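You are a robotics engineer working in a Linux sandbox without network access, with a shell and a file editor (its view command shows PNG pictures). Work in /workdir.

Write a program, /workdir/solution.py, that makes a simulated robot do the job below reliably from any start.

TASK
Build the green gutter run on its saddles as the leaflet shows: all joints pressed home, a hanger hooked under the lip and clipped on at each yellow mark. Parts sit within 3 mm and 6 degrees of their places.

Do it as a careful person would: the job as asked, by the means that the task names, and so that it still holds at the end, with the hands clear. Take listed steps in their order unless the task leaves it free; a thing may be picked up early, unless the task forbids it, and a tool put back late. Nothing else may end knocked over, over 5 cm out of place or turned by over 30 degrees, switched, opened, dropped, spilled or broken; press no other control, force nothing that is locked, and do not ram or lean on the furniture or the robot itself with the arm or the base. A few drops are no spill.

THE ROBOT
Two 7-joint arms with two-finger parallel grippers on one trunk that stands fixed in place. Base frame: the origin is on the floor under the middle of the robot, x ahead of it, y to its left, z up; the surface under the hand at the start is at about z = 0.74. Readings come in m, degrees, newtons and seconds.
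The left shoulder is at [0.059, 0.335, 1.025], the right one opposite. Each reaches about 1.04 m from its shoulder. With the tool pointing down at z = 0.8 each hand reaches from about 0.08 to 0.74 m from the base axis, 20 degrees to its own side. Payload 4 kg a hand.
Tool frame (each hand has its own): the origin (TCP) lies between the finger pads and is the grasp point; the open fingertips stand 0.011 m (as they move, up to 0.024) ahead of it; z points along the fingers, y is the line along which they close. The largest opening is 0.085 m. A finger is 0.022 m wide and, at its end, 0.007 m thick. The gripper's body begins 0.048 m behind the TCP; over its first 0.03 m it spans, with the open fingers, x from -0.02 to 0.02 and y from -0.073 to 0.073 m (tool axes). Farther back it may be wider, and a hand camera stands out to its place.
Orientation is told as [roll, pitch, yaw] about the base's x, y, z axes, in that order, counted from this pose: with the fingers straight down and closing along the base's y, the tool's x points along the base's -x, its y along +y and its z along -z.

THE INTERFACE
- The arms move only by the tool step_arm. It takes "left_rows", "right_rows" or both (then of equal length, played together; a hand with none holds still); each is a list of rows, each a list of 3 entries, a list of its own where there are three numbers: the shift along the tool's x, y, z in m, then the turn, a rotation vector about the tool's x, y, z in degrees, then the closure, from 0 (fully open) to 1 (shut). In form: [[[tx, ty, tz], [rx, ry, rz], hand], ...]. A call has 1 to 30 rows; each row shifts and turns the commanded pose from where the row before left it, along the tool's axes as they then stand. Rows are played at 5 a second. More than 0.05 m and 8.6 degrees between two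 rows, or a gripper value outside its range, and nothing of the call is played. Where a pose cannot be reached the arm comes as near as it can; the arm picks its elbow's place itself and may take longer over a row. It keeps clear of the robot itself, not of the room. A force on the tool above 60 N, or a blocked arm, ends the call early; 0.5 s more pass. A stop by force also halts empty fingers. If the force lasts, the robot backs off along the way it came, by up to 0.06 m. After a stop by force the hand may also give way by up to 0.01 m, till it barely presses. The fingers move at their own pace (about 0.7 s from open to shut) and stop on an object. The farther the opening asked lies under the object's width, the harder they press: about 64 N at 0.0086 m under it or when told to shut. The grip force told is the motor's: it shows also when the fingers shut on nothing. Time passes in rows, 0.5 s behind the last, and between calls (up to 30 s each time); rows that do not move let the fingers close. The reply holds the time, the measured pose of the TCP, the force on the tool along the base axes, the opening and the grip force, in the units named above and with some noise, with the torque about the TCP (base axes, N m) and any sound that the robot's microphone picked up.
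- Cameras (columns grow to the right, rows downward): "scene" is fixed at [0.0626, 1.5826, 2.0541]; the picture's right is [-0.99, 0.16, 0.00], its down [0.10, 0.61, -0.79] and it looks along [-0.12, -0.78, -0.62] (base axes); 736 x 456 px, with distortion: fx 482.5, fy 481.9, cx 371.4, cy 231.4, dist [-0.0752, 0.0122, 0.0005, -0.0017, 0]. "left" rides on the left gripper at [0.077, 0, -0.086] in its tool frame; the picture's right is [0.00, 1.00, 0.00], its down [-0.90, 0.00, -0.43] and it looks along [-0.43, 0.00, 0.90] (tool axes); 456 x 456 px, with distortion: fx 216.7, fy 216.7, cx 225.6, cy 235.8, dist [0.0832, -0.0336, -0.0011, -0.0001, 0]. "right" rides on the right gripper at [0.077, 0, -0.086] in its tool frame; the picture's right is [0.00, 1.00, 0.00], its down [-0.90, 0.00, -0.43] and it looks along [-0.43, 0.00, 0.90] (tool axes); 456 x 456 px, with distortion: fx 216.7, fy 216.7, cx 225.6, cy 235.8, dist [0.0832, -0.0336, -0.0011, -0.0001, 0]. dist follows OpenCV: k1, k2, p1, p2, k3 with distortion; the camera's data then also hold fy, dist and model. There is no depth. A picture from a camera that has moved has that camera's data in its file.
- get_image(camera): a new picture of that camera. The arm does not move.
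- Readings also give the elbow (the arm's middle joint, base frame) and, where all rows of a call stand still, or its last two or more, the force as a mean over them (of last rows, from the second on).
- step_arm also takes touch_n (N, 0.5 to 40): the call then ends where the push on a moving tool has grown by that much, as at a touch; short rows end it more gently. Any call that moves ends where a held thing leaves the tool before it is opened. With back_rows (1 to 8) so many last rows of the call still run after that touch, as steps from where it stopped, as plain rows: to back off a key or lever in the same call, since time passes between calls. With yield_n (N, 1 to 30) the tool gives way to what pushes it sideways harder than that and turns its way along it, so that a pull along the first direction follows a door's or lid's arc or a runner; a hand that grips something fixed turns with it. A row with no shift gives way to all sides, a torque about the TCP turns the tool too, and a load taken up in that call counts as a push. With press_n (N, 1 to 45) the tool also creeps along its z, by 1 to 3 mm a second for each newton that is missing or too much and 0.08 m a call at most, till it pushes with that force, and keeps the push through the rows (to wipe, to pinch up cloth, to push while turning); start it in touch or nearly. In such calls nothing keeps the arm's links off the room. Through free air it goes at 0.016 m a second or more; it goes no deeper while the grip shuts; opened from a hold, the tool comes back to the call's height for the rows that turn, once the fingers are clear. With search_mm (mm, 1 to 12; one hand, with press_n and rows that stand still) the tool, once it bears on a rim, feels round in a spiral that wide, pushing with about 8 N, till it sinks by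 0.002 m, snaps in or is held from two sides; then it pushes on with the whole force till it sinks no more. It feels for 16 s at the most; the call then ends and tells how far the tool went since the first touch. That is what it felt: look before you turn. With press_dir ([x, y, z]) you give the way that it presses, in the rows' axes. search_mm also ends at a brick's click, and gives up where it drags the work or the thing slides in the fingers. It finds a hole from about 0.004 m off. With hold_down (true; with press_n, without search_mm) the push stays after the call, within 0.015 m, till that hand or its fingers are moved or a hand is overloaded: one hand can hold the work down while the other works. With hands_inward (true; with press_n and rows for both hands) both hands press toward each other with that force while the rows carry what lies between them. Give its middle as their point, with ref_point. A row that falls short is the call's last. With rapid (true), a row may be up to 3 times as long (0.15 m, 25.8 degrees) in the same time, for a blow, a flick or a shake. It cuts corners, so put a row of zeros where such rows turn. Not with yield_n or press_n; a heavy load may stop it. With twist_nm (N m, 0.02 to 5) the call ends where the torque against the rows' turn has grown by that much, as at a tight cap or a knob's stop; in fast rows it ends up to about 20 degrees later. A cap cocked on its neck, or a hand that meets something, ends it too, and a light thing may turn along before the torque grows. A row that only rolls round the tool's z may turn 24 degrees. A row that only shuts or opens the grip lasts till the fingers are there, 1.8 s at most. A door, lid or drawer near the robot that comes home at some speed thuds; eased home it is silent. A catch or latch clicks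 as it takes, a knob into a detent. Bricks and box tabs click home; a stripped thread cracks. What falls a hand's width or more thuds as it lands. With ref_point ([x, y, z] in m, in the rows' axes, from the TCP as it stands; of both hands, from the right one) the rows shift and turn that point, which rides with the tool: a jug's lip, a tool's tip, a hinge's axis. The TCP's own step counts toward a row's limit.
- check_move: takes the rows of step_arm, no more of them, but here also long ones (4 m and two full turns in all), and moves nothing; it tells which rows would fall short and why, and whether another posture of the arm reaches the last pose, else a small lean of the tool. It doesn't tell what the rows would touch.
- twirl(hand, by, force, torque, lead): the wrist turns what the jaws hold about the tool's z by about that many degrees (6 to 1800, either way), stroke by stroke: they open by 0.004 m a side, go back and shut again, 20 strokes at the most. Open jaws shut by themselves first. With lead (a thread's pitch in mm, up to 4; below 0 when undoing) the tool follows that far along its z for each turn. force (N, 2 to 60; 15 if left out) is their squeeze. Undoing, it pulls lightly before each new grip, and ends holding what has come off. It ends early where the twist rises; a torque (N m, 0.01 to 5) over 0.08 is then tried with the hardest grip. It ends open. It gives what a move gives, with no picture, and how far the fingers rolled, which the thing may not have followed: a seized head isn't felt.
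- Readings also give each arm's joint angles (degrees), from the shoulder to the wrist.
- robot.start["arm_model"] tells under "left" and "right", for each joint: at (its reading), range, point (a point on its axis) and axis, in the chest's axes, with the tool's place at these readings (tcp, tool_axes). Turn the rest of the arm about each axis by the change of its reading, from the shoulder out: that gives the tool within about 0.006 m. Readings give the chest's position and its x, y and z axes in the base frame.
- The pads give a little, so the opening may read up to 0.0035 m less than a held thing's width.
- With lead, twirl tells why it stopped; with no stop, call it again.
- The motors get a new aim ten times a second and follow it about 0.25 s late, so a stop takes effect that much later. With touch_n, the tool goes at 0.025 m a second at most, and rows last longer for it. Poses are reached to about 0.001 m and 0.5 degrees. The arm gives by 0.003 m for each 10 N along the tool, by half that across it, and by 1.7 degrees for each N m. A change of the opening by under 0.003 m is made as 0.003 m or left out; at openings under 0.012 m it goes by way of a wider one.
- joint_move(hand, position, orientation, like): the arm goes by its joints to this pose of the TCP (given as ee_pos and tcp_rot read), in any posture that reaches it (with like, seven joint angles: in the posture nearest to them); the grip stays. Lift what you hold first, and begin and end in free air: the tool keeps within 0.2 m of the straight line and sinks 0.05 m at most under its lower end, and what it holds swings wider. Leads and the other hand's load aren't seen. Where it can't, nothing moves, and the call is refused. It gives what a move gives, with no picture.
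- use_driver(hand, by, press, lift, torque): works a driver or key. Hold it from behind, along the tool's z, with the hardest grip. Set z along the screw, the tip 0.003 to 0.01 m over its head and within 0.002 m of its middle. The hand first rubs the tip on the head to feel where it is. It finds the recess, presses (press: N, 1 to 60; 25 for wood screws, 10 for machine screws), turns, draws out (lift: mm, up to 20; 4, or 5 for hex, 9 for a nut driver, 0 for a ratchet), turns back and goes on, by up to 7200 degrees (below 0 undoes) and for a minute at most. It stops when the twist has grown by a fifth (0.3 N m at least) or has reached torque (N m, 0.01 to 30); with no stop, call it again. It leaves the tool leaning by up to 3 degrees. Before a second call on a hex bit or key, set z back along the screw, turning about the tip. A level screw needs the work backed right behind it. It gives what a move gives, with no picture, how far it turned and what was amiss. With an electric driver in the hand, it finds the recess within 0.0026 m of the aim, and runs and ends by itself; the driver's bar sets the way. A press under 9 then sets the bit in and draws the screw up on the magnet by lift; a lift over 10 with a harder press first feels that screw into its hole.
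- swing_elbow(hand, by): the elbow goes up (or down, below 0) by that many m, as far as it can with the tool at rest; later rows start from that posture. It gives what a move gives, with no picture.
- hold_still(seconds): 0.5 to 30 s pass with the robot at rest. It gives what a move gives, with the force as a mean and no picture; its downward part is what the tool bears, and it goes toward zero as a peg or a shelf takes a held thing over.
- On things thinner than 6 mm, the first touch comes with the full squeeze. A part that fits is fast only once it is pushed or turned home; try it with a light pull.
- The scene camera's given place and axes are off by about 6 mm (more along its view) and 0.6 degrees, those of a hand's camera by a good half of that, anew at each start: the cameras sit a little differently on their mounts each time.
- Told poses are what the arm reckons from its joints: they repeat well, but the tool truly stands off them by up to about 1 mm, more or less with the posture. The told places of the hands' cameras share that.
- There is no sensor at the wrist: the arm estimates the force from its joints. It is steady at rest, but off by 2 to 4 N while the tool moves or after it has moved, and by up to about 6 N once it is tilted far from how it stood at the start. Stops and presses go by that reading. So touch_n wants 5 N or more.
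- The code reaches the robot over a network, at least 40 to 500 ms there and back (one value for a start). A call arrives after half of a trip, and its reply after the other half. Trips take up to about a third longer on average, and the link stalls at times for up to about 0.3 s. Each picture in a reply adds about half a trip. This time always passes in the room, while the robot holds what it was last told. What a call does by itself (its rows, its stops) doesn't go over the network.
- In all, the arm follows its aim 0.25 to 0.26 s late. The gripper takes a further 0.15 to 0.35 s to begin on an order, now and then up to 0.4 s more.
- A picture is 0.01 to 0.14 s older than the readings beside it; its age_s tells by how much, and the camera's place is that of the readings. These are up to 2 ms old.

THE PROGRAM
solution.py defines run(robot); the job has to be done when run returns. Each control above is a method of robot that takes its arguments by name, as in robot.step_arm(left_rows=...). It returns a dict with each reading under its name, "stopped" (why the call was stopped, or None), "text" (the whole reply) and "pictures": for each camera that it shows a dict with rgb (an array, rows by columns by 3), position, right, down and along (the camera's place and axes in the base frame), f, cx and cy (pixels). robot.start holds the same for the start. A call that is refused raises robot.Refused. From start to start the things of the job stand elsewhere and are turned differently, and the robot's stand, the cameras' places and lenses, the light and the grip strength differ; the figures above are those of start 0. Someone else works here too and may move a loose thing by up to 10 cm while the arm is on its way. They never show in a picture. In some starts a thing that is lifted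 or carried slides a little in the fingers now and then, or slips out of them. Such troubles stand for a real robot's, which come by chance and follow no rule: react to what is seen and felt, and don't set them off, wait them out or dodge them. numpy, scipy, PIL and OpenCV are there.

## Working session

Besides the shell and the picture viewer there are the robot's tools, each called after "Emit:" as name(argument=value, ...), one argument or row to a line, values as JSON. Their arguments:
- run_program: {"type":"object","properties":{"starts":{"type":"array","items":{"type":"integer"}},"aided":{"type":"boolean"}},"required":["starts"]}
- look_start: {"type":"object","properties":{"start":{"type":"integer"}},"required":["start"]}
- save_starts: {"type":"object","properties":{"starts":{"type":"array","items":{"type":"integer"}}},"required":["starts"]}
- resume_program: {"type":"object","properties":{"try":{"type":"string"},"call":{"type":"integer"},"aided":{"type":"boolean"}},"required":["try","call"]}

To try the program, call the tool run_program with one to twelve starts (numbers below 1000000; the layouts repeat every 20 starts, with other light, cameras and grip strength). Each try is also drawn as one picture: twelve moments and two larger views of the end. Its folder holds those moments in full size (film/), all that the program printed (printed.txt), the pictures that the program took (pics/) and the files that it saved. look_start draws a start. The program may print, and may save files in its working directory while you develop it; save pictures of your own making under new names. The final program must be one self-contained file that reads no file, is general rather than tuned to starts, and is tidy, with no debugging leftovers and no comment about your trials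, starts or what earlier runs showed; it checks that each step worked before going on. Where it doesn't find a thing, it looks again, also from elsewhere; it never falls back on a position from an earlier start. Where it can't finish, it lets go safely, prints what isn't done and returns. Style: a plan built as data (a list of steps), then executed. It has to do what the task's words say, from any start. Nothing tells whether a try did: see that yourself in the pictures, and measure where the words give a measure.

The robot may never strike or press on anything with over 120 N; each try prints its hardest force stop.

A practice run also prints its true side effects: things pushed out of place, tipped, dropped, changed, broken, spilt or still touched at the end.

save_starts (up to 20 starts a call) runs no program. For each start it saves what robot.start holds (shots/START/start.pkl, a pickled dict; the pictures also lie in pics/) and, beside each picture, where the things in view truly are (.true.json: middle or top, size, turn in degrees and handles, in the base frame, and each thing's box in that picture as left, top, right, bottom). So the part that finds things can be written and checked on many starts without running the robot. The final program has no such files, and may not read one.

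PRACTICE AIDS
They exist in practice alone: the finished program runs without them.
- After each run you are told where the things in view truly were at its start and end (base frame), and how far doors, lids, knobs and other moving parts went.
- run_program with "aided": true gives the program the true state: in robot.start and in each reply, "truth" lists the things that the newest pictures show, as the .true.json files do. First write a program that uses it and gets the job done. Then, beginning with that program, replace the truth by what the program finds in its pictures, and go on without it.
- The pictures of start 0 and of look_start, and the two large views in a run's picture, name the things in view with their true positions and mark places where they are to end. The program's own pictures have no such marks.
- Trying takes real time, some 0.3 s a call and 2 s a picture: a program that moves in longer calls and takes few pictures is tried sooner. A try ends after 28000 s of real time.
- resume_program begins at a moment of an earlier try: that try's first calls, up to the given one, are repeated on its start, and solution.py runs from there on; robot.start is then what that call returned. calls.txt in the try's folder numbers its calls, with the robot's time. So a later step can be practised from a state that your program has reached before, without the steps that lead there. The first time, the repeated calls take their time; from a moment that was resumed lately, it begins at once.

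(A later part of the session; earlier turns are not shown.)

```bash
cd /workdir && cat src/g_parts.py src/h_bench.py
```

```text
# ---------------------------------------------------------------- the parts and their grips

SEEN = 0.3  # the share of a thing's edges that must agree with a picture
FOUND = 0.36  # the same, where nothing else tells that it is there


@dataclass(eq=False)
class Grip:
    tool: np.ndarray  # the tool's pose in the part's frame
    opening: float  # on the way in
    shut: float = 0.0  # what is asked of the jaws to hold it
    width: float = 2.0  # what they then read

    @cache
    def weakness(self, shape):
        """A cost that grows as the pads cover less of a part, and as the part's weight pulls farther from them."""
        x, y, z = apply(inv(self.tool), shape.cloud).T
        tip = fingertip(self.width)
        covered = (np.abs(x) < 11) & (z < tip) & (z > tip - 38) & (np.abs(np.abs(y) - self.width / 2) < 3)
        lever = np.linalg.norm(apply(inv(self.tool), shape.middle)[[0, 2]])
        return 400 / max(covered.sum(), 1) + lever / 4


def leaning(lean, yaw=180):
    """Fingers down, with the wrist leaned toward the front of the gutter."""
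    return turn("y", -lean) @ down(yaw)


def wall_grips(ys):
    return [Grip(at(62.5, y, 70) @ turn("x", lean) @ down(270), 18) for lean in (0, 15, -15, 30, -30) for y in ys]


def cap_grips(cap):
    """Holds on the plate of a cap that is on the run, in the long gutter's frame."""
    inward = np.sign(cap.shape.middle[1])
    return [Grip(cap.seat @ at(15, inward, z) @ leaning(lean), 20) for z in (78, 84) for lean in (0, 10, 20)]


def pinches(*spots):
    """Grips from all round each spot, which is given as its place, the axis along which the fingers close, and its width."""
    across = {"x": turn("z", 90), "y": np.eye(4), "z": turn("x", 90)}
    return [Grip(at(*place) @ across[axis] @ turn("y", angle) @ turn("z", side) @ at(z=-ahead),
                 min(width + 15, OPEN), width - 4 if width > 30 else 0, width)
            for ahead in (2, 10, 17, 23, 28) for place, axis, width in spots for angle in range(0, 360, 15) for side in (0, 180)]


@dataclass(eq=False)
class Part(Thing):
    name: str
    shape: Shape
    seat: np.ndarray  # its place in the long gutter's frame
    grips: list  # those with which it is put on the run, the best first
    pinches: list  # those with which it can be turned over or moved aside
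    rests: list  # how it may be laid down, the best first, each with the tilt from which it falls into that
    slot: np.ndarray = None  # a cap's place in the board's frame: it stands only there
    T: np.ndarray = None  # unknown until it is found
    last_seen: np.ndarray = None  # its pose before it was lost

    def lose(self):
        self.last_seen, self.T = self.T, None

    def twins(self, step):
        """The poses that are the same as the one it has: a round part's spins, in these steps."""
        return [self.T @ turn("z", spin) for spin in range(0, 360, step if self.shape.is_round else 360)]


def kit():
    """The parts that are to be put on the long gutter."""
    upright, on_back, on_ends = np.eye(4), turn("z", 90) @ turn("y", 90), (turn("x", 90), turn("x", -90))
    joiner = Part("joiner", joiner_shape(), at(y=-161), [Grip(at(-65.3, -13.5, 94.5) @ down(270), 18)],
                  pinches(((66, 0, 70), "x", 2), *(((66, y, 45), "x", 2) for y in (-14, 14, -20, 20)), *(((22, y, -3), "z", 2) for y in (-14, 14)),
                          ((60, 0, 45), "y", 59), ((22, 0, 3), "y", 59), ((-40, 0, 40), "y", 59)),
                  [(upright, 25), (on_back, 25), *((end, 15) for end in on_ends)])
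    short = Part("short gutter", gutter_shape(SHORT), at(y=-257), wall_grips((0, -30, 30)),
                 pinches(*(((62.5, y, 70), "x", 2) for y in (0, -60, 60)), *(((62.5, y, 45), "x", 2) for y in (-78, 78)),
                         *(((22, y, 0), "z", 2) for y in (-78, 78))),
                 [(upright, 30), (on_back, 30), *((end, 5) for end in on_ends)])
    hangers = [Part("hanger", hanger_shape(), None,
                    [Grip(at(x, 0, 29) @ leaning(lean), opening, width=22)
                     for opening in (40, 32) for x in (5, 12, -2) for lean in (15, 10, 20, 25, 30, 5)],
                    pinches(((15, 0, 18), "y", 22), ((-35, 0, 10), "y", 22), ((50, 0, 15), "y", 22),
                            *(((60, y, 20), "x", 5) for y in (-5, 5)), *(((-60, y, 15), "x", 5) for y in (-5, 5)),
                            *(((-25, y, 2), "z", 2) for y in (-4, 4))),
                    [(upright, 20), *((side, 30) for side in on_ends)]) for _ in range(3)]
    outlet = Part("outlet", outlet_shape(), at(*HOLE, -27.5),
                  [Grip(at(z=41) @ leaning(lean), 72, 50, 57) for lean in (10, 0, 20)],
                  pinches(((0, 0, 30), "y", 57), ((0, 0, 12), "y", 46), ((0, 12, 16.5), "z", 33)), [(upright, 30), (on_back, 30)])
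    strainer = Part("strainer", strainer_shape(), at(*HOLE, -15.5),
                    [Grip(at(z=58) @ leaning(lean), 72, 53, 55) for lean in (10, 0, 20)],
                    pinches(((0, 0, 40), "y", 55), ((0, 0, 38), "z", 75)), [(upright, 10), (on_back, 50)])
    caps = [Part(name, cap_shape(-out), at(y=seat), [Grip(at(17, -out, 68) @ leaning(0), 20)],
                 pinches(*(((66, -9 * out, z), "x", 2) for z in (45, 70)), ((15, -out, 70), "y", 2), ((-66, -7 * out, 75), "z", 26)),
                 [(upright, 0), (turn("x", -90 * out), 75)], at(2, slot, -31.8))
            for name, out, seat, slot in (("left cap", 1, 162.2, 274), ("right cap", -1, -354, -473))]
    return [joiner, short, *hangers, outlet, strainer, *caps]


def spun_like(T, other):
    """A round part's pose, spun about its axis to face the same way as the other pose."""
    x = inv(T)[:3, :3] @ other[:3, 0]
    return T @ turn("z", np.degrees(np.arctan2(x[1], x[0])))


# ---------------------------------------------------------------- looking and moving

# Places looked at first, for each hand: a spot on the board, the tool's lean about x and y, and its yaw.
SURVEY = [(((-90, 220), (0, 0, 90)), ((-90, -200), (0, 0, 90))),
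          (((-110, 220), (0, -12, 180)), ((-110, -200), (0, 15, 180))),
          (((-70, 300), (0, 0, 270)), ((-90, -200), (25, 0, 270))),
          (((-110, 40), (20, 0, 270)), ((-90, -400), (0, 0, 270))),
          (((-110, 40), (0, 12, 180)), ((-110, -400), (0, -12, 180))),
          (((-110, 40), (-25, 0, 90)), ((-90, -400), (-25, 0, 90)))]


class Bench:
    """What is known of the things on the board, and the ways to look at them and to move among them."""

    def __init__(self, robot):
        self.rig = Rig(robot)
        self.left, self.right = self.rig.arms
        self.board, self.long = Thing("board", board_shape()), Thing("long gutter", gutter_shape(LONG, HOLE))
        self.parts, self.run = kit(), [self.long]  # run: all that is joined together
        self.home = None  # the long gutter's place in the board's frame
        self.marks = []  # where along the run the hangers go
        self.posted = []  # hands that stand at the run to back it
        self.misses = []  # tool poses at which a grip has failed

    @property
    def things(self):
        return [thing for thing in (self.board, self.long, *self.parts) if thing.T is not None]

    @property
    def level(self):
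        return self.board.T[2, 3] + BOARD_TOP

    def without(self, *things):
        return [thing for thing in self.things if thing not in things]

    def named(self, name):
        return next(part for part in self.parts if part.name == name)

    # ---- moving

    def way(self, arm, goal, sag=0):
        """Up, across and down to a tool pose, no higher than the things under the way call for."""
        margin = 6 if arm.load else 16
        relief, points = Relief(self.without(arm.load), margin), arm.bulk
        a, b, ways = stance(arm.aim), stance(goal), []
        for corners in ([], [np.r_[a[0], b[1:]]], [np.r_[b[0], a[1:]]]):
            stances, height = [a, *corners, b], max(a[2], b[2])
            for p, q in zip(stances, stances[1:]):
                for s in np.linspace(p, q, int(np.linalg.norm((q - p) * (1, 1, 0, 2, 2, 2)) / 6) + 2):
                    height = max(height, s[2] + margin + sag - relief.room(apply(from_stance(s), points)))
            ways.append((height + 8 * len(corners), [from_stance(np.r_[s[:2], height, s[3:]]) for s in stances]))
        poses = [arm.aim, *min(ways, key=lambda entry: entry[0])[1], goal]
        return [T for last, T in zip(poses, poses[1:]) if max(apart(last, T)) > 0.5] or [goal]

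    def travel(self, arm, goal, sag=0):
        """Takes a hand to a tool pose in free air, after the other hand has made room.

        sag is how much lower than believed its load may hang."""
        other = arm.other
        if not other.load and other not in self.posted and arm.sign * (goal[1, 3] - other.T[1, 3]) < 300:
            self.park(other)
        for afresh in (arm.twisted and not arm.load, True):
            if afresh:
                arm.go(at(z=max(0, self.level + 310 - arm.T[2, 3])) @ arm.aim)
                self.unwind(arm)
            try:
                arm.go(*self.way(arm, goal, sag), speed=150 if arm.load else 220)
            finally:
                arm.aim, arm.trail = arm.T, []
            if apart(arm.T, goal)[0] < 8 and apart(arm.T, goal)[1] < 4:
                return
            if afresh or "out of reach" not in self.rig.now["text"]:
                break
        raise Trouble(f"the {arm.side} hand does not reach its place")

    def unwind(self, arm):
        """Brings an arm to the posture in which its wrist can turn the tool freely both ways."""
        for x, y, z, lean in ((0.55, 0.22, 1.1, 15), (0.45, 0.3, 1.08, 0), (0.5, 0.35, 1.15, 0), (0.55, 0.4, 1.05, 10)):
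            try:
                self.rig.call("joint_move", hand=arm.side, position=[x, arm.sign * y, z], orientation=[0, -lean, 180],
                              like=[0, 15, 0, 85, 0, 80, 0])
            except self.rig.robot.Refused:
                continue
            arm.aim, arm.trail = arm.T, []
            return
        raise Trouble(f"the {arm.side} arm finds no way to its working posture")

    def park(self, arm):
        x, y, z = self.board.T[:3, 3]
        arm.go(*self.way(arm, at(430, y - 100 + arm.sign * 450, z + 250) @ down(180)), speed=220)
        arm.aim, arm.trail = arm.T, []

    def raise_hands(self):
        self.posted = []
        self.rig.go({arm: [at(z=max(0, self.level + 175 - arm.T[2, 3])) @ arm.aim] for arm in self.rig.arms}, speed=150)
        for arm in self.rig.arms:
            arm.aim, arm.trail = arm.T, []

    def withdraw(self, arm, by=70):
        arm.aim = arm.T
        arm.go(arm.aim @ at(z=-by), speed=100)
        arm.trail = []

    # ---- looking

    def viewpoint(self, arm, spot, lean_and_yaw, distance=265):
        """A tool pose, as near as can be to this lean, from which the camera has a spot in the middle of its clear field."""
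        relief = Relief(self.things, 20)
        changes = [(x, y, far) for x in range(-30, 31, 10) for y in range(-30, 31, 10) for far in range(0, 150, 15)]
        for x, y, far in sorted(changes, key=lambda change: np.hypot(*change[:2]) + change[2] / 5):
            T = from_stance(np.r_[spot, vec(x, y, 0) + lean_and_yaw]) @ at(*(-EYE - (distance + far) * vec(-0.15, 0, 0.99)))
            if arm.reaches(T) and relief.room(apply(T, hand_shape(85).cloud)) > 15:
                return T
        raise Trouble(f"the {arm.side} hand cannot look there")

    def find_board(self):
        views = list(self.rig.first_views)
        for arm in self.rig.arms:
            self.unwind(arm)
        for shift in (0, 170, -170):
            self.rig.go({arm: [at(500, arm.sign * 220 + shift, 1120) @ leaning(28)] for arm in self.rig.arms})
            views += [self.rig.look(arm) for arm in self.rig.arms]
            if Search(views, [], vec(250, -550, 780), vec(900, 650, 890), 5).find([self.long, self.board], 788) > SEEN:
                return
        raise Trouble("the long gutter is not in sight")

    def survey(self):
        self.find_board()
        views = {arm: [] for arm in self.rig.arms}
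        for stations in SURVEY:
            self.rig.go({arm: [self.viewpoint(arm, apply(self.board.T, (*spot, BOARD_TOP)), attitude, 280)]
                         for arm, (spot, attitude) in zip(views, stations)}, pause=2)
            for arm in views:
                views[arm].append(self.rig.look(arm))
        for arm in views:
            arm.trail = []
        self.take_stock(views)

    def take_stock(self, views):
        """Calibrates the cameras and finds everything, from each hand's views."""
        xs, ys = np.meshgrid(*(np.arange(low + 6, high - 6) for low, high in (BOARD_X, BOARD_Y)), indexing="ij")
        grid = apply(self.board.T, np.stack([xs, ys, np.full_like(xs, BOARD_TOP)], -1))
        for arm in views:
            arm.camera.wood = np.median([view.wood_tone() for view in views[arm]], axis=0)
        level = np.mean([calibrate(arm.camera, views[arm], grid, self.level) for arm in views])
        views = sum(views.values(), [])
        heading = np.degrees(np.arctan2(self.board.T[1, 0], self.board.T[0, 0]))
        self.board.T = self.long.T = at(*self.board.T[:2, 3], level - BOARD_TOP) @ turn("z", heading)
        fit([self.long, self.board], views, [], vec(5, 5, 0.01, 0.001, 0.001, 2))
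        fit([self.board], views, self.things, vec(2, 2, 0.01, 0.001, 0.001, 0.5))
        if self.track_run(views) < SEEN:
            raise Trouble("the long gutter is not where it seemed to be")
        self.home = inv(self.board.T) @ self.long.T
        for cap in (part for part in self.parts if part.slot is not None):
            cap.T = self.board.T @ cap.slot
            if fit([cap], views, self.things, vec(4, 2, 1, 3, 1, 2)) < SEEN:
                cap.T = None
        search = self.search(views, self.things)
        for part in self.parts:
            if part.T is None:
                if search.find([part], self.level) > FOUND:
                    search.strike_out(part)
                else:
                    part.T = None
        self.marks = yellow_marks(self.long, views, self.without(self.long))

    def search(self, views, known, middle=None):
        if middle is None:
            points = apply(self.board.T, self.board.shape.cloud)
            return Search(views, known, points.min(axis=0) - (30, 30, 0), points.max(axis=0) + (30, 30, 60))
        return Search(views, known, np.r_[middle[:2] - 190, self.level - 15], np.r_[middle[:2] + 190, self.level + 160])

    def place_run(self, T):
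        self.long.T = T
        for part in self.run[1:]:
            part.T = T @ part.seat

    def track_run(self, views, slack=vec(1.5, 2.5, 0.01, 0.001, 0.001, 0.3), **how):
        """Corrects where the run lies, by its green parts."""
        before, green = self.long.T, [thing for thing in self.run if GREEN in thing.shape.stuff]
        agree = fit(green, views, self.things, slack, before @ at(20, -80, 0), **how)
        self.place_run(self.long.T if agree > SEEN else before)
        return agree

    def inspect(self):
        """Looks along the whole run, and finds it and the board anew: the run may have slid, rolled or been knocked aside."""
        views = []
        for ys, attitude in (((150, -200), (0, -25, 180)), ((60, -340), (0, 0, 180))):
            self.rig.go({arm: self.way(arm, self.viewpoint(arm, apply(self.board.T, (0, y, 0)), attitude, 290))
                         for arm, y in zip(self.rig.arms, ys)})
            views += [self.rig.look(arm) for arm in self.rig.arms]
        for arm in self.rig.arms:
            arm.trail = []
        fit([self.board], views, self.things, vec(4, 6, 0.01, 0.001, 0.001, 1), reaches=(9, 5, 3, 2))
        home, tried = self.board.T @ self.home, []
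        y = (inv(home) @ self.long.T)[1, 3]
        flat, free = vec(4, 6, 0.01, 0.001, 0.001, 1), vec(5, 6, 3, 1, 5, 1.5)
        for start, slack in (*((at(y=y + by), flat) for by in (0, -15, -30, -45, 15)),
                             (at(6, y, 3) @ turn("y", -6), free), (at(-6, y, 3) @ turn("y", 6), free)):
            self.place_run(home @ start)
            agree = self.track_run(views, slack)
            if slack is flat or apart(home, self.long.T)[1] > 3:
                tried.append((agree, self.long.T))
            if agree > 0.5 and slack is flat:
                break
        if max(agree for agree, _ in tried) < SEEN:
            for guess in self.search(views, self.without(*self.run)).guesses(self.long.shape, None):
                self.place_run(guess)
                tried.append((self.track_run(views, vec(9, 12, 9, 5, 9, 5), reaches=(15, 12, 9, 5, 3, 2)), self.long.T))
        agree, T = max(tried, key=lambda entry: entry[0])
        self.place_run(T)
        if agree < SEEN:
            raise Trouble("the run is not seen on its saddles")
        return views

    def sight(self, arm):
        """Looks at what a hand holds, which may have slid in the fingers, and at the run."""
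        view, part, before = self.rig.look(arm), arm.load, arm.load.T
        if arm.likeness.follow(view, part, arm.T) < 0.45:
            part.T = before
            if not part.shape.is_round:  # a round part centres itself in its hole
                raise Trouble(f"the {part.name} is not seen in the hand")
        arm.held = inv(arm.T) @ part.T
        self.track_run([view])

    def sight_across(self, arm):
        """Lets the other hand look at a held cap, which the hand's own camera sees only edge on."""
        cap, other = arm.load, arm.other
        other.jaws(OPEN)
        self.travel(other, self.viewpoint(other, cap.middle, (38 * arm.sign, 0, 180), 290))
        views, before = [self.rig.look(other)], cap.T
        self.track_run(views)
        starts = [[at(z=-slide) @ before] for slide in (0, 8, 16, 24, 32)]
        if best_fit([cap], starts, views, self.things, vec(3, 0.2, 4, 0.2, 4, 0.2), 0.6, reaches=(9, 5, 3, 2)) < SEEN:
            cap.T = before
            raise Trouble(f"the {cap.name} is not seen in the hand")
        arm.held = inv(arm.T) @ cap.T

    def seek(self, part):
        """Looks for a part around where it was, then all over the board."""
        places = [] if part.last_seen is None else [apply(part.last_seen, part.shape.middle)]
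        places += [apply(self.board.T, (-70, y, 0)) for y in (250, 30, -200, -420)]
        for place in places:
            arm = self.left if place[1] > 0 else self.right
            arm.jaws(OPEN)
            views = []
            for attitude in ((-10, 0, 270), (0, -25, 180), (0, 10, 180), (10, 0, 90)):
                self.travel(arm, self.viewpoint(arm, np.r_[place[:2], self.level], attitude, 300))
                views.append(self.rig.look(arm))
            self.track_run(views)
            search = self.search(views, self.things, place)
            tried = [(search.find([part], self.level) + 0.05, part.T)]
            if tried[0][0] < 0.5:
                tried.append((search.find([part], hunch=part.last_seen), part.T))
            agree, part.T = max(tried, key=lambda entry: entry[0])
            if agree > FOUND and all(np.linalg.norm(part.middle - other.middle) > 12 for other in self.without(part)
                                     if other.name == part.name):
                return
            part.T = None
        raise Trouble(f"the {part.name} is not in sight")
```

```bash
cd /workdir && cat src/i_hands.py src/e_search.py
```

```text
# ---------------------------------------------------------------- taking, carrying and laying down

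STEEPEST = 60  # the most that a hand leans to turn a part over


class Handling(Bench):

    @property
    def loose(self):
        return [part for part in self.parts if part not in self.run]

    def fits(self, room, T, grip, closed=None):
        """Whether the hand has room to come in along its fingers to a tool pose, and to shut there."""
        for width, back in (closed or grip.width, 0), *((grip.opening, back) for back in (0, 15, 30, 50, 75, 110, 160)):
            points = apply(T @ at(z=-back), hand_shape(round(width)).cloud)
            if points[:, 2].min() < self.level - 10 or room.touches(points, 2.5 if closed else 3):
                return False
        return apply(inv(self.board.T), points)[:, 0].max() < 200

    def shun(self, T):
        """A cost that keeps a grip that has failed from being tried again at once."""
        return 40 * sum(far < 10 and angle < 20 for far, angle in (apart(T, miss) for miss in self.misses))

    def choose(self, parts, arms, places):
        """A part, hand and grip with room to take the part and reach to bring it to these places on the run."""
        options = []
        for part in parts:
            for rank, grip in enumerate(part.grips):
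                for twin in part.twins(15):
                    T = twin @ grip.tool
                    poses = [T, T @ at(z=-50), *(self.long.T @ place @ grip.tool for place in places)]
                    cost = rank + sum(apart(T, poses[-1])) / 30 + self.shun(T)
                    options += [(cost + max(map(arm.stretch, poses)) / 30, part, twin, arm, grip)
                                for arm in arms if lean_of(T) < 50 and all(map(arm.reaches, poses))]
        rooms = {part: Room(self.without(part)) for part in parts}
        for _, part, twin, arm, grip in sorted(options, key=lambda option: option[0]):
            if self.fits(rooms[part], twin @ grip.tool, grip):
                part.T = twin
                return part, arm, grip
        return None

    def above(self, T):
        """The tool pose, back along the fingers, at which the open hand is over everything."""
        relief, points = Relief(self.things, 8), hand_shape(85).cloud
        poses = [T @ at(z=-back) for back in range(45, 250, 15)]
        return next((B for B in poses if relief.room(apply(B, points)) > 12), poses[-1])

    def look_again(self, part, arm, grip):
        """Brings the hand over a part for a last look. Returns False if the part is no longer where it was."""
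        arm.jaws(OPEN)
        before, views = part.T, []
        normal = part.T[:3, 1] * -np.sign(part.shape.middle[1])
        attitudes = [None, (0, -25, 180)]
        if part.slot is not None and abs(normal[2]) < 0.5:  # from above, a standing cap is seen only edge on
            attitudes = [(lean * normal[1], -lean * normal[0], 180) for lean in (-30, 30)]
        for attitude in attitudes:
            self.travel(arm, self.viewpoint(arm, part.middle, attitude, 190) if attitude else self.above(part.T @ grip.tool))
            views.append(self.rig.look(arm))
            if fit([part], views, self.things, vec(4, 4, 0.1, 0.3, 0.3, 4), reaches=(9, 5, 3, 2)) > SEEN:
                if part.shape.is_round:
                    part.T = spun_like(part.T, before)
                return part.shape.gap(before, part.T) < 5
            part.T = before
        self.misses.append(part.T @ grip.tool)
        part.lose()
        return False

    def pick(self, part, arm, grip):
        """Grips a part. Returns False if it is no longer where it was."""
        if not self.look_again(part, arm, grip):
            return False
        T = part.T @ grip.tool
        if apart(arm.T, T)[1] > 8 or np.hypot(*(inv(T) @ arm.T)[:2, 3]) > 15:
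            self.travel(arm, self.above(T))
        arm.jaws(grip.opening)
        arm.settle(T @ at(z=-42), speed=80)
        self.grasp(part, arm, grip, T, blocked=arm.go(T, touch_n=14, may_stop=True))
        self.lift_off(arm)
        return True

    def grasp(self, part, arm, grip, T, blocked=None):
        """Shuts the fingers on a part, with the tool at this pose, and checks by their opening that they have it."""
        if not blocked:
            arm.jaws(grip.shut)
        if blocked or abs(arm.width - grip.width) > (3.5 if grip.width > 2 else 1.7) or arm.width < 0.8:
            arm.jaws(grip.opening)
            self.misses.append(T)
            part.lose()
            raise Trouble(f"the fingers missed the {part.name}")
        off = unscrew(inv(arm.T) @ T) * (1, 0, 1, 0, 1, 0)  # the pads centre the part and turn it square to them
        arm.load, arm.grip, arm.held, arm.likeness = part, grip, screw(off) @ inv(grip.tool), None
        part.T, arm.trail = arm.T @ arm.held, []

    def draw_out(self, arm):
        """Slides a part that has just been gripped out from under whatever overhangs it."""
        others = self.without(arm.load) if arm.load.slot is None else self.without(arm.load, self.board)
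        room, points = Room(others), apply(arm.T, arm.bulk[::2])

        def scrape(shift):
            path = np.r_[np.linspace((0, 0, 7), (*shift, 7), 4), np.linspace((*shift, 7), (*shift, 140), 20)]
            return sum(room.touches(points + step, 5) for step in path) + np.linalg.norm(shift) / 5

        if scrape((0, 0)) > 2:
            shifts = [far * vec(np.cos(a), np.sin(a)) for far in (0, 8, 20, 45, 80) for a in np.arange(8 if far else 1) * np.pi / 4]
            arm.go(at(z=7) @ arm.aim, at(*min(shifts, key=scrape), 7) @ arm.aim, speed=40)

    def lift_off(self, arm):
        """Notes how a part that has just been gripped looks in the hand: before it can slide, unless it is hidden there."""

        def in_view(lift):
            eye = apply(arm.T, EYE)
            rays = apply(arm.load.T, arm.load.shape.cloud[::5]) - eye
            return np.mean(cast(eye + (0, 0, lift), rays, self.without(arm.load))[1] < 0.95) < 0.15

        wanted = arm.load.slot is None  # a cap is looked at by the other hand
        if wanted and in_view(0):
            arm.likeness = Likeness(self.rig.look(arm), arm.load)
        self.draw_out(arm)
        if wanted and arm.likeness is None:
            arm.go(at(z=next(filter(in_view, range(0, 120, 10)), 120) + 10) @ arm.aim, speed=100)
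            arm.likeness = Likeness(self.rig.look(arm), arm.load)
        arm.trail = []

    def take(self, parts, arms, places):
        """Takes one of these parts so that it can be brought to these places; returns the hand that has it."""
        for _ in range(10):
            for part in parts:
                if part.T is None:
                    self.seek(part)
            choice = self.choose(parts, arms, places)
            if choice is None:
                self.free_up(parts[0])
            elif self.pick(*choice):
                return choice[1]
        raise Trouble(f"the {parts[0].name} cannot be taken")

    def tool_for(self, arm, place):
        """The tool pose that has the held part at this place in the long gutter's frame."""
        return self.long.T @ place @ inv(arm.held)

    def bring(self, arm, place):
        """Carries the held part to a place by the run, and sets it there by sight."""
        self.travel(arm, self.tool_for(arm, place))
        self.aim_at(arm, place)

    def aim_at(self, arm, place):
        for _ in range(3):
            self.sight(arm)
            off = arm.load.shape.gap(arm.load.T, self.long.T @ place)
            arm.aim = arm.T
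            arm.settle(self.tool_for(arm, place), speed=30, spin=10)
            if off < 3:
                break
        arm.tare()

    def let_go(self, arm, opening=None):
        arm.load = None
        arm.jaws(opening or arm.grip.opening)

    # ---- laying down and turning over

    def free_spots(self, part):
        """The roomiest places on the board's front strip."""
        points = np.concatenate([apply(inv(self.board.T) @ thing.T, thing.shape.cloud) for thing in self.without(part)])
        spots = np.array([(x, y) for x in (-165, -150, -180) for y in range(-480, 290, 15)], float)
        room = cKDTree(points[points[:, 2] > BOARD_TOP + 3, :2]).query(spots)[0].clip(None, 90)
        far = np.abs(spots - (-165, apply(inv(self.board.T), part.middle)[1])) @ (0.7, 0.04)
        chosen = []
        for spot in spots[np.argsort(far - room)]:
            if len(chosen) < 7 and all(np.linalg.norm(spot - other) > 40 for other in chosen):
                chosen.append(spot)
        return chosen

    def restings(self, part, tool):
        """The ways to hold a part so that it falls into one of its rests when let go, each as a cost and an orientation.

        tool is the tool's pose in the part's frame. The orientation is None for a cap's slot."""
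        for rank, (rest, basin) in enumerate(part.rests):
            lean, axis = lean_of(rest @ tool), unit(np.cross((0, 0, -1), (rest @ tool)[:3, 2]))
            for tilt in {max(lean - most, 0) for most in (45, STEEPEST)}:
                for heading in (0, 30, -30, 60, -60, 90, -90, 135, -135, 180) if tilt <= basin else ():
                    cost = 150 * rank + 1.5 * tilt + (lean - tilt) / 2 + abs(heading) / 5
                    if part.slot is None or rank:
                        yield cost, turn("z", heading) @ screw(np.r_[0, 0, 0, -np.radians(tilt) * axis]) @ rest
                    elif heading == 0:
                        yield cost, None

    def landing(self, part, arm, grip, orientation, spots, room):
        """The tool pose with which a hand can lay a part down in this orientation, if there is one."""
        if orientation is None:
            places = [self.board.T @ part.slot]
        else:
            middle, low = apply(orientation, part.shape.middle), apply(orientation, part.shape.cloud)[:, 2].min()
            places = [self.board.T @ at(*(spot - middle[:2]), BOARD_TOP - low) @ orientation for spot in spots]
        for place in places:
            T, points = place @ grip.tool, apply(place, part.shape.cloud[::3])
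            if (arm.reaches(T) and arm.reaches(T @ at(z=-70)) and arm.reaches(at(z=60) @ T)
                    and (orientation is None or not room.touches(points + (0, 0, 13), 12)) and self.fits(room, T, grip)):
                return T
        return None

    def set_down(self, arm, T):
        """Lowers the held part till the board bears it, feeling for the gap of a slot, and lets go."""
        part = arm.load
        self.travel(arm, at(z=55) @ T, sag=35)
        arm.go(at(z=-2) @ T, touch_n=7, may_stop=True)
        if part.slot is not None and arm.T[2, 3] > T[2, 3] + 9:
            arm.feel_for_gap()
        arm.go(arm.T, speed=20)
        self.let_go(arm)
        part.lose()
        self.withdraw(arm, 90)

    def put_down(self, arm):
        """Lays down what a hand holds, as well as its grip allows."""
        part, spots, room = arm.load, self.free_spots(arm.load), Room(self.without(arm.load))
        grip = Grip(inv(arm.held), arm.grip.opening, arm.grip.shut, arm.grip.width)
        as_held = inv(self.board.T) @ pose(rotation=part.T[:3, :3])
        for _, orientation in [*sorted(self.restings(part, grip.tool), key=lambda entry: entry[0]), (0, as_held)]:
            T = self.landing(part, arm, grip, orientation, spots, room)
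            if T is not None:
                return self.set_down(arm, T)
        return self.set_down(arm, at(z=-Relief(self.without(part)).room(apply(arm.T, arm.bulk))) @ arm.T)

    def relay(self, part):
        """Takes a part any way it can be taken and lays it down in a better way. Returns False if there is none."""
        room, whole_room, spots = Room(self.without(part)), Room(self.things), self.free_spots(part)
        options = [(cost + lean_of(T) / 2 + grip.weakness(part.shape) + self.shun(T), twin, grip, orientation)
                   for twin in part.twins(45) for grip in part.pinches for T in [twin @ grip.tool]
                   if lean_of(T) <= STEEPEST and grip.weakness(part.shape) < 90
                   for cost, orientation in self.restings(part, grip.tool)]
        free = {}
        for _, twin, grip, orientation in sorted(options, key=lambda option: option[0]):
            T, key = twin @ grip.tool, (id(twin), grip)
            for arm in sorted(self.rig.arms, key=lambda arm: -arm.sign * T[1, 3]):
                if not (arm.reaches(T) and arm.reaches(T @ at(z=-70))):
                    continue
                if key not in free:
                    free[key] = self.fits(room, T, grip) and self.fits(whole_room, T, grip, grip.width + 8)
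                landing = self.landing(part, arm, grip, orientation, spots, room) if free[key] else None
                if landing is not None and arm.can_pass(at(z=120) @ T, T, at(z=60) @ T, at(z=60) @ landing, landing):
                    part.T = twin
                    if self.pick(part, arm, grip):
                        self.set_down(arm, landing @ inv(grip.tool) @ inv(arm.held))
                    return True
        return False

    def free_up(self, part):
        """Lays a part so that it can be taken, or else moves a neighbour out of the way."""
        room = Room([part])
        near = [other for other in self.loose if other is part or other.T is not None and other.slot is None
                and room.touches(apply(other.T, other.shape.cloud), 70)]
        for other in sorted(near, key=lambda other: np.linalg.norm(other.middle - part.middle)):
            if self.relay(other):
                if other.T is None:
                    self.seek(other)
                return
        raise Trouble(f"there is no way to take the {part.name}")

# ---------------------------------------------------------------- searching

KINDS = ((WIRE,), (GREEN,), (GREY,), (METAL, WIRE, WHITE), (BLACK, HAND))  # stuffs that look alike
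KIND = np.array([next((k for k, kind in enumerate(KINDS) if stuff in kind), -1) for stuff in range(len(TONE))])


class Search:
    """A box of cells, each with how much the views agree that it holds each kind of stuff.

    What the known things hide or account for is left out."""

    def __init__(self, views, known, low, high, cell=3.5):
        self.views, self.known, self.low, self.cell = views, list(known), low, cell
        cells = np.stack(np.meshgrid(*(np.arange(a, b, cell) for a, b in zip(low, high)), indexing="ij"), -1)
        total, count = np.zeros((*cells.shape[:3], len(KINDS)), np.float32), np.zeros(cells.shape[:3], np.float32)
        for view in views:
            eye, (rows, columns) = view.T[:3, 3], view.rgb.shape[:2]
            rays = unit(view.rays(np.stack(np.meshgrid(np.arange(1, columns, 3), np.arange(1, rows, 3)), -1)))
            stuff, depth, _ = (a.reshape((rows + 1) // 3, -1) for a in cast(eye, 100 * rays, [*known, *view.near]))
            odds = (1 + np.sum(((view.tones[:, :, None] - TONE) / SPREAD) ** 2, axis=-1) / 5) ** -4 / SPREAD.prod(axis=1)
            like = np.stack([odds[..., kind].sum(axis=-1) / odds.sum(axis=-1) for kind in KINDS], -1)
            like[..., KIND[WIRE]] = (view.mesh / 0.07 - 0.35).clip(0, 1)
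            told = cv2.dilate(np.float32(np.dstack([np.isin(stuff, kind) for kind in KINDS])), np.ones((3, 3)))
            like = np.float32(like * (1 - cv2.resize(told, (columns, rows))))
            uv = view.pixels(cells)
            seen = view.shows(uv) & (np.linalg.norm(cells - eye, axis=-1) < 6 + sample(100 * depth.clip(0, 20), uv / 3))
            total[seen] += sample(like, uv[seen])
            count += seen
        mean = np.moveaxis(total, -1, 0) / np.maximum(count, min(len(views), 2))
        field = [level - 0.8 * cv2.GaussianBlur(level, (0, 0), 15 / cell) for level in np.ascontiguousarray(mean ** 1.5)]
        self.field = np.pad(field, ((0, 0), (1, 1), (1, 1), (1, 1)), constant_values=-0.1)

    def guesses(self, shape, level, count=8):
        """The likeliest poses of a shape: upright on this level, or with no level, turned any way."""
        rng, field, upright = np.random.default_rng(0), self.field, level is not None
        picked = rng.permutation(len(shape.cloud))[:400]
        cloud = np.float32(shape.cloud[picked] - shape.middle)
        normals, kinds = shape.normals[shape.cloud_face[picked]], KIND[shape.stuff[shape.cloud_face[picked]]]

        def scores(turns, places, n):
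            matrices, places = np.float32(turns.as_matrix()), np.float32((places - self.low) / self.cell + 1.5)
            out = []
            for part in np.array_split(np.arange(len(places)), len(places) // 2000 + 1):
                cells = (matrices[part] @ (cloud[:n].T / self.cell) + places[part, :, None]).astype(int)
                upper = np.where(matrices[part, 2] @ normals[:n].T > 0.2, kinds[:n, 0], kinds[:n, 1])
                index = np.ravel_multi_index((upper, *cells.swapaxes(0, 1)), field.shape, mode="clip")
                out.append(field.take(index).mean(axis=1))
            return np.concatenate(out)

        n = 150000 if upright else 600000
        odds = field[np.bincount(kinds[:, 1]).argmax()].clip(0).ravel().astype(float) ** 2 + 1e-12
        spots = np.column_stack(np.unravel_index(rng.choice(len(odds), n, p=odds / odds.sum()), field.shape[1:]))
        turns = Rot.from_euler("z", rng.uniform(0, 7, (n, 1))) if upright else Rot.from_quat(rng.normal(size=(n, 4)))
        places = self.low + (spots - 1) * self.cell - turns.apply(cloud[rng.integers(len(cloud), size=n)])
        if upright:
            places[:, 2] = level + shape.middle[2] - shape.cloud[:, 2].min()
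        best = np.argsort(-scores(turns, places, 80))[:300]
        turns, places, parent = turns[best], places[best], np.repeat(np.arange(300), 16)
        for size in (10, 7, 5, 4, 3, 2, 1.5, 1):
            tries = rng.normal(size=(len(parent), 6)) * size * ((1, 1, 0, 0, 0, 0.015) if upright else (1, 1, 1, 0.03, 0.03, 0.03))
            tries[::16] = 0
            turns, places = Rot.from_rotvec(tries[:, 3:]) * turns[parent], places[parent] + tries[:, :3]
            score = scores(turns, places, 400).reshape(300, 16)
            best = score.argmax(axis=1) + 16 * np.arange(300)
            turns, places, score = turns[best], places[best], score.max(axis=1)
        found = []
        for k in np.argsort(-score):
            T = pose(places[k], turns[k].as_matrix()) @ at(*-shape.middle)
            for guess in (T, T @ at(*shape.middle) @ turn("z", 180) @ at(*-shape.middle)):
                if len(found) < count and all(shape.gap(guess, other) > 15 for other in found):
                    found.append(guess)
        return found

    def find(self, things, level=None, hunch=None):
        """Puts the first thing, and the others at the same pose, where they agree best with the views."""
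        slack, reaches = (vec(12, 12, 12, 30, 30, 30), (15, 12)) if level is None else (vec(6, 6, 0.1, 0.5, 0.5, 8), ())
        starts = [[guess] * len(things) for guess in (hunch, *self.guesses(things[0].shape, level)) if guess is not None]
        return best_fit(things, starts, self.views, self.known, slack, reaches=(*reaches, 9, 5, 3, 2), doubt=6)

    def strike_out(self, thing):
        """Takes a thing that has been found out of the search."""
        self.known.append(thing)
        cells = np.unique(((apply(thing.T, thing.shape.cloud) - self.low) / self.cell + 1.5).astype(int), axis=0)
        for step in np.ndindex(5, 5, 5):
            x, y, z = (cells + step - 2).clip(0, np.array(self.field.shape[1:]) - 1).T
            self.field[:, x, y, z] = self.field[:, x, y, z].clip(None, 0)
```

```bash
cd /workdir && cat src/b_shapes.py; cat dev/hooks.py dev/force.py dev/lg.sh dev/sum.sh dev/mkres.sh; cat /tmp/f.py
```

```text
# ---------------------------------------------------------------- shapes

WOOD, GREEN, GREY, METAL, WIRE, WHITE, BLACK, YELLOW, HAND, ELSE = range(10)


def skin(rows, front, back=None):
    """The flat four-sided faces between rows of points, with the stuff seen from either side."""
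    r = np.asarray(rows, float)
    faces = np.stack([r[:-1, :-1], r[:-1, 1:], r[1:, 1:], r[1:, :-1]], axis=2).reshape(-1, 4, 3)
    return faces, np.tile([front, front if back is None else back], (len(faces), 1))


def section(outline, y):
    return [(x, y, z) for x, z in outline]


def sheet(outline, y0, y1, front, back=None):
    return skin([section(outline, y0), section(outline, y1)], front, back)


def block(outline, y0, y1, stuff):
    """A solid with this outline in x and z."""
    ring = [*outline, outline[0]]
    hub = [np.mean(outline, axis=0)] * len(ring)
    return skin([section(hub, y0), section(ring, y0), section(ring, y1), section(hub, y1)], stuff)


def box(x0, x1, y0, y1, z0, z1, stuff):
    return block([(x0, z0), (x1, z0), (x1, z1), (x0, z1)], y0, y1, stuff)


def lathe(outline, stuff, sides=24):
    """A round thing with this outline in radius and z."""
    a = np.linspace(0, 2 * np.pi, sides + 1)
    return skin([np.c_[r * np.cos(a), r * np.sin(a), np.full(sides + 1, z)] for r, z in outline], stuff)


def moved(T, piece):
    return apply(T, piece[0]), piece[1]


class Shape:
    """Faces, with points along their edges (for pictures) and all over them (for clearances)."""

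    def __init__(self, *pieces, spacing=4.0, is_round=False, rings=()):
        self.is_round, self.rings = is_round, rings  # rings: radius and height of a cage's wires
        self.faces, self.stuff = (np.concatenate(column) for column in zip(*pieces))
        self.normals = unit(np.cross(self.faces[:, 2] - self.faces[:, 0], self.faces[:, 3] - self.faces[:, 1]))
        edges, cloud, owner = {}, [], []
        for k, face in enumerate(self.faces):
            for side in range(4):
                ends = np.round(face[[side, (side + 1) % 4]], 2) + 0.0
                edges.setdefault(frozenset(map(tuple, ends)), []).append((k, side))
            sides = np.linalg.norm(face - np.roll(face, -1, axis=0), axis=1)
            u, v = (g.reshape(-1, 1) for g in np.meshgrid(
                *(np.linspace(0, 1, int(max(sides[i], sides[i + 2]) / spacing) + 2) for i in (0, 1))))
            cloud.append((face[0] * (1 - u) + face[1] * u) * (1 - v) + (face[3] * (1 - u) + face[2] * u) * v)
            owner += [k] * len(u)
        cloud = np.concatenate(cloud)
        _, kept = np.unique(np.round(cloud / (0.6 * spacing)), axis=0, return_index=True)
        self.cloud, self.cloud_face = cloud[kept], np.array(owner)[kept]
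        marks = []
        for ends, users in edges.items():
            (k, side), (other, _) = users[0], users[-1]
            flush = len(users) > 1 and abs(self.normals[k] @ self.normals[other]) > 0.9999
            if len(ends) == 2 and not (flush and set(self.stuff[k]) == set(self.stuff[other])):
                n = int(np.ceil(np.linalg.norm(np.subtract(*ends)) / spacing))
                marks += [(k, side, (i + 0.5) / n) for i in range(n)]
        k, side, share = np.array(marks).T
        a, b = (self.faces[k.astype(int), (side.astype(int) + i) % 4] for i in (0, 1))
        self.edge, self.tangent = a + share[:, None] * (b - a), unit(b - a)
        self.middle = (self.cloud.min(axis=0) + self.cloud.max(axis=0)) / 2

    def gap(self, A, B):
        """How far the shape's farthest point moves from one pose to the other. A round shape's spin doesn't count."""
        points = self.cloud[::7] * (0, 0, 1) if self.is_round else self.cloud[::7]
        return np.linalg.norm(apply(A, points) - apply(B, points), axis=1).max()


GUTTER = [(64.5, 89.5), (62.5, 83), (62.5, 0.5), (-19, 0), (-20, 12), (-30.5, 16.5), (-35.5, 23.5), (-40.5, 35),
          (-45.5, 51), (-49.5, 60), (-55, 65.5), (-61.5, 68.5), (-63, 80.5), (-54, 87), (-53, 80.5)]
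SLEEVE = [(66, 89.5), (66, -3.5), (-23, -3.5), (-23, 10), (-35, 15), (-52, 60), (-65.5, 65.5), (-65, 87.5)]
FLARE = [(67.2, 90), (67.2, -4.2), (-24.3, -4.2), (-24.3, 9), (-36, 14.7), (-54, 59), (-67, 65), (-67, 89.8)]
STRAP = [(-57.2, 22.1), (-62.3, 15.4), (-58.3, 5.4), (0.9, -0.6), (13.4, 27.9), (24.8, 26.3), (39, 21.7), (45.7, 1.9),
         (52.9, 1.3), (58.1, 4.3), (58.9, 29.6), (62.7, 29.9), (61.7, 19), (63.7, 15.2)]
TUBE = [(21, 0), (22.8, 0), (23.9, 31), (29.3, 31), (29.3, 33), (22.5, 33), (21, 0)]
CAGE = [(0, 0), (18.1, 0.5), (20.1, 18), (26.5, 22.6), (27.3, 55.7), (7.3, 75.5), (0, 75.5)]
LONG, SHORT, JOINER = 160.2, 95.0, 30.1  # half their lengths
HOLE, HOLE_RADIUS = (21.7, 20.0), 24.5
BOARD_X, BOARD_Y, BOARD_TOP = (-249.5, 108.5), (-549.7, 349.3), -36.0  # in the long gutter's frame


def gutter_shape(half, hole=None):
    pieces = [sheet(GUTTER[:3], -half, half, GREEN, GREY), sheet(GUTTER[3:], -half, half, GREEN, GREY)]
    if hole is None:
        return Shape(*pieces, sheet(GUTTER[2:4], -half, half, GREEN, GREY))
    (back, _), (front, _) = GUTTER[2:4]
    a = np.linspace(0, np.pi, 17)
    xs, ys = hole[0] + HOLE_RADIUS * np.cos(a), HOLE_RADIUS * np.sin(a)
    line = [(x, 0) for x in (back, *xs, front)]
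    rims = [[(x, hole[1] + sign * y, 0) for (x, _), y in zip(line, (0, *ys, 0))] for sign in (-1, 1)]
    return Shape(*pieces, skin([section(line, -half), rims[0]], GREEN, GREY),
                 skin([rims[1], section(line, half)], GREEN, GREY))


def joiner_shape():
    return Shape(skin([section(FLARE, -JOINER), section(SLEEVE, -25.3), section(SLEEVE, 25.3), section(FLARE, JOINER)], GREEN))


def cap_shape(inward):
    """Its plate lies at y = 0."""
    ring = [*SLEEVE, SLEEVE[0]]
    return Shape(skin([section([(0, 70)] * len(ring), 0), section(ring, 0)], GREEN),
                 skin([section(SLEEVE, 0), section(SLEEVE, 9.7 * inward), section(FLARE, 14 * inward)], GREEN))


def hanger_shape():
    bolt = lathe([(0, -2.75), (3.4, -2.75), (3.4, 2.75), (1.9, 2.75), (1.9, 85), (0, 85)], BLACK, 8)
    return Shape(sheet(STRAP, -11.2, 11.2, METAL), moved(at(-28.7, 0, 35.7) @ turn("y", 107.4), bolt), spacing=3)


def outlet_shape():
    return Shape(lathe(TUBE, WHITE), is_round=True)


def strainer_shape():
    return Shape(lathe(CAGE, WIRE), is_round=True, rings=[(26.3, 56), (20, 19.5)])


def board_shape():
    """The board with its saddles and the caps' slots, in the frame of a long gutter that lies in its place."""
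    pieces = [box(*BOARD_X, *BOARD_Y, BOARD_TOP - 12, BOARD_TOP, WOOD)]
    for y in (105, -105, -253, -317):
        pieces += [box(-33, 77, y - 15, y + 15, BOARD_TOP, 0, WOOD), box(-33, -23.5, y - 15, y + 15, 0, 9, WOOD),
                   box(67.5, 77, y - 15, y + 15, 0, 9, WOOD)]
    for y in (280.5, 255.5, -452.5, -477.5):
        pieces.append(box(-27, 73, y - 4, y + 4, BOARD_TOP, -20, WOOD))
    return Shape(*pieces)


def fingertip(width):
    """How far the fingertips stand ahead of the TCP."""
    return np.sqrt(57 ** 2 - (width / 2 - 5.1) ** 2) - 32.3


@cache
def hand_shape(width):
    """The gripper at this opening, in its tool frame. Outlines are given in y and the distance behind the TCP."""
    y, h = width / 2, -fingertip(width)
    elbow = vec(56, 56) + vec(17, 19) * width / 85
    links = [([(y, h), (y + 7, h), (y + 12, h + 38), (y, h + 38)], 11),
             ([(y + 1, h + 38), (y + 13, h + 37), (y + 31, h + 48), elbow, elbow + (-4, 12), (30, 92), (y + 4, h + 50)], 14),
             ([(y + 2, h + 44), (y + 12, h + 42), (y + 15, h + 50), (19, 80), (7, 78)], 19.5)]
    pieces = [moved(turn("z", side) @ turn("x", 180), block(outline, -half, half, HAND))
              for outline, half in links for side in (90, -90)]
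    return Shape(*pieces, box(-12, 12, -22, 22, -60, -48, HAND), box(-20, 20, -33, 33, -80, -56, HAND), box(-30, 30, -37, 37, -100, -78, HAND),
                 lathe([(0, -98), (39, -98), (45, -160), (48, -310)], HAND, 12), box(-55, -30, -16, 16, -120, -82, HAND),
                 box(35, 100, -22, 22, -120, -92, HAND), spacing=5)



# ================= DEV HOOKS
import pickle,time,os,traceback
np.set_printoptions(suppress=True,precision=1,linewidth=200)
_log=open('log.txt','w',buffering=1)
J=open('joints.txt','w',buffering=1)
def log(*a): print(*a,file=_log)
class D: n=0; job=None; truth=None; pic=0; G=np.zeros(3); t0=time.time(); depth=0
_NAMES={'long gutter':'long','short gutter':'short','left cap':'left-hand','right cap':'right-hand'}
def _truth(t):
    if not D.truth or t.name=='board': return ''
    c=[u for u in D.truth if _NAMES.get(t.name,t.name) in u['name']]
    if not c: return ''
    p=apply(t.T,t.shape.cloud); m=t.middle; u=min(c,key=lambda u:np.linalg.norm(np.array(u['centre'])*1000-m))
    return f"err{m-np.array(u['centre'])*1000} y{u.get('yaw')} t{u.get('tilt')}"
def _pose(t): return f"{t.name} {t.middle-D.G} {Rot.from_matrix(t.T[:3,:3]).as_euler('xyz',degrees=True)}"
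_call=Rig.call
def call(self,control,**k):
    r=_call(self,control,**k); D.n+=1; l=self.now
    s=' '.join(x for x in l['text'].split('\n') if x.startswith('heard') or 'reach' in x)
    out=f"#{D.n} [{l['clock']:.0f}]"
    for a in self.arms:
        if f'{a.side}_rows' in k or k.get('hand')==a.side:
            st=stance(a.T); out+=f" {a.side[0].upper()}{st[:3]-D.G}{st[3:]} F{a.force.round().astype(int)} w{a.width:.1f} d{apart(a.T,a.aim)[0]:.1f}"
            J.write(f"{D.n} {a.side} {a.read('joint angles')} {a.read('elbow')*1000} {a.read('wrist_force')}\n")
    log(out,(r or '')[:90],s[:70]); return r
Rig.call=call
def look(self,arm):
    r=self.robot.get_image(camera=arm.side); D.n+=1; D.truth=r.get('truth'); pic=r['pictures'][arm.side]
    v=View(pic,arm.camera,[a.hand for a in self.arms]); v.n=D.n; j=D.job
    pickle.dump(dict(pic={k:(cv2.imencode('.png',x)[1] if k=='rgb' else x) for k,x in pic.items()},side=arm.side,truth=D.truth,hands=[(a.T,a.width) for a in self.arms],error=arm.camera.error,wood=arm.camera.wood,
        things=[(t.name,t.T) for t in j.things],load=[j.things.index(a.load) if a.load in j.things else None for a in self.arms],run=[j.things.index(t) for t in j.run if t in j.things]),open(f'v{D.n:03d}.pkl','wb'))
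    log(f"#{D.n} look {arm.side}"); return v
Rig.look=look
def _wrapfit(f,name):
    def g(things,*a,**k):
        D.depth+=1; before=things[0].T
        try: r=f(things,*a,**k)
        finally: D.depth-=1
        if not D.depth:
            t=things[0]; mv='' if before is None else f"moved{t.middle-apply(before,t.shape.middle)}"
            log(f"     {name} {r:.2f} n{getattr(fit0,'n',0) or getattr(globals()['fit'],'n',0)} {getattr(globals()['best_fit'],'all','') if name=='best' else ''} {_pose(t)} {mv} {_truth(t)}")
        return r
    return g
fit0=fit; fit=_wrapfit(fit,'fit'); best_fit=_wrapfit(best_fit,'best')
_init=Bench.__init__
def init(self,robot): D.job=self; _init(self,robot)
Bench.__init__=init
def _wrapstep(cls,name):
    f=getattr(cls,name)
    def g(self,*a,**k):
        log(f"--- {name} {[getattr(x,'name',getattr(x,'side',x)) for x in a if not isinstance(x,(list,tuple,np.ndarray))]} real {time.time()-D.t0:.0f}")
        try: r=f(self,*a,**k)
        except Exception as e:
            log('!!!',name,type(e).__name__,e if isinstance(e,Trouble) else traceback.format_exc()); raise
        if name=='find_board': D.G=np.r_[np.round(self.long.T[:2,3]/10)*10,788]
        if name in('survey','read_marks'): log('marks',np.array(self.marks),'level',self.level,[a.camera.error for a in self.rig.arms])
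        return r
    setattr(cls,name,g)
for _n in dir(Job):
    if _n.startswith('put_') or _n in STEPS_LOGGED: _wrapstep(Job,_n)

_follow=Likeness.follow
def follow(self,view,part,tool):
    r=_follow(self,view,part,tool); log(f"     follow {r:.2f} {Likeness.info[0]} {_pose(part)} {_truth(part)}"); return r
Likeness.follow=follow

# state for resumed runs
def _save(job,name):
    pickle.dump(dict(G=D.G,things=[t.T for t in (job.board,job.long,*job.parts)],seats=[p.seat for p in job.parts],run=[job.parts.index(p) for p in job.run[1:]],home=job.home,marks=job.marks,
        cams=[(a.camera.error,a.camera.wood) for a in job.rig.arms],closure=[a.closure for a in job.rig.arms],aims=[a.aim for a in job.rig.arms]),open(name,'wb'))
def _load(job,name):
    d=pickle.load(open(name,'rb')); D.G=d['G']
    for t,T in zip((job.board,job.long,*job.parts),d['things']): t.T=T
    for p,s in zip(job.parts,d['seats']): p.seat=s
    job.run+=[job.parts[i] for i in d['run']]; job.home=d['home']; job.marks=d['marks']
    for a,c,cl,aim in zip(job.rig.arms,d['cams'],d['closure'],d['aims']): a.camera.error,a.camera.wood=c; a.closure=cl; a.aim=aim
_carry=Step.carry_out
def carry_out(self,job):
    if job.home is not None: _save(job,f's{D.n:03d}.pkl')
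    log(f'=== {self.what} (state {D.n})'); return _carry(self,job)
Step.carry_out=carry_out
_can=Arm.can_pass
def can_pass(self,*way):
    r=_can(self,*way); D.n+=1; log(f'#{D.n} can_pass',self.side,r,stance(way[1])-np.r_[D.G,0,0,0],stance(way[-1])-np.r_[D.G,0,0,0]); return r
Arm.can_pass=can_pass

# ---- forced drops: FORCE = {start_key: [(part name, share of the way, tilt about x, tilt about y)]}
class F: todo=None
_travel=Bench.travel
def travel(self,arm,goal,sag=0):
    if F.todo is None: F.todo=list(pick_force(self))
    hit=next((f for f in F.todo if arm.load and f[0]==arm.load.name and f[1]!='under'),None)
    if hit and not sag:
        F.todo.remove(hit); name,share,tx,ty=hit
        way=self.way(arm,goal); a,b=stance(way[0]),stance(way[-2] if len(way)>1 else way[-1])
        s=a+(b-a)*share; s[3:5]+=(tx,ty); s[2]+=0.6*np.hypot(tx,ty)
        arm.go(way[0],from_stance(s),speed=150); log('FORCED DROP',hit)
        part=arm.load; arm.load=None; arm.jaws(OPEN); arm.load=part; arm.aim,arm.trail=arm.T,[]
        raise arm.lose()
    return _travel(self,arm,goal,sag)
Bench.travel=travel
_slide=Job.slide_on
def slide_on(self,arm,place):
    hit=next((f for f in F.todo or [] if f[0]==arm.load.name and f[1]=='under'),None)
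    if hit:
        arm.go(at(z=-9)@arm.aim,at(z=-9)@self.tool_for(arm,place),speed=30)
        F.todo.remove(hit); log('FORCED DROP',hit); part=arm.load; arm.load=None; arm.jaws(18); arm.load=part
        raise arm.lose()
    _slide(self,arm,place)
Job.slide_on=slide_on
#!/bin/bash
# lg.sh RUN_start from to : compact log by call number
f=$(ls -d /workdir/runs/$1*|head -1)/log.txt
awk -v a=$2 -v b=$3 '/^#/{n=substr($1,2)+0} n>=a&&n<=b' $f | grep -v " look " | sed -E 's/\[ +/[/g; s/ +/ /g; s/ \]/]/g; s/long gutter/run/' | cut -c1-${4:-200}
#!/bin/bash
# sum.sh RUN : the steps, troubles and searches of a run
for d in /workdir/runs/$1*; do echo "## $(basename $d)"; awk '/^#/{n=$1} /^(FORCED|!!!|--- (seek|relay|recover|put_down|free_up)|===)|^ +best/{print n, $0}' $d/log.txt | sed -E 's/\[ +/[/g; s/ +/ /g; s/ real [0-9]+//; s/n[0-9]+ \[[^]]*\]//' | grep -v "best.* cap" | cut -c1-${2:-130}; done
#!/bin/bash
# mkres.sh RUN_startS STATE [nsteps] [extra.py] : build a solution that resumes at that state
cat > /tmp/res.py <<E
def run(robot):
    job=Job(robot); _load(job,'/workdir/runs/$1/s$(printf %03d $2).pkl'); D.n=$2
    steps=plan()
    steps[0].finished=True
    if len(job.marks)==3: steps[3].finished=True
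    todo=[s for s in steps if not s.done(job)][:${3:-20}]
    if 'prepare' in globals(): todo=prepare(job,todo) or todo
    execute(job,todo)
E
[ -n "$4" ] && cat $4 >> /tmp/res.py
cd /workdir; ./build.sh /tmp/res.py
def pick_force(job):
    log(os.getcwd(), os.environ)
    if np.hypot(*(job.long.T[:2,3]-(520,100)))<5: return [('joiner','under'),('outlet',0,0,0),('strainer',0,0,0)]
    return [(n,0.1,0,0) for n in ('joiner','short gutter','hanger','outlet','strainer')]
```

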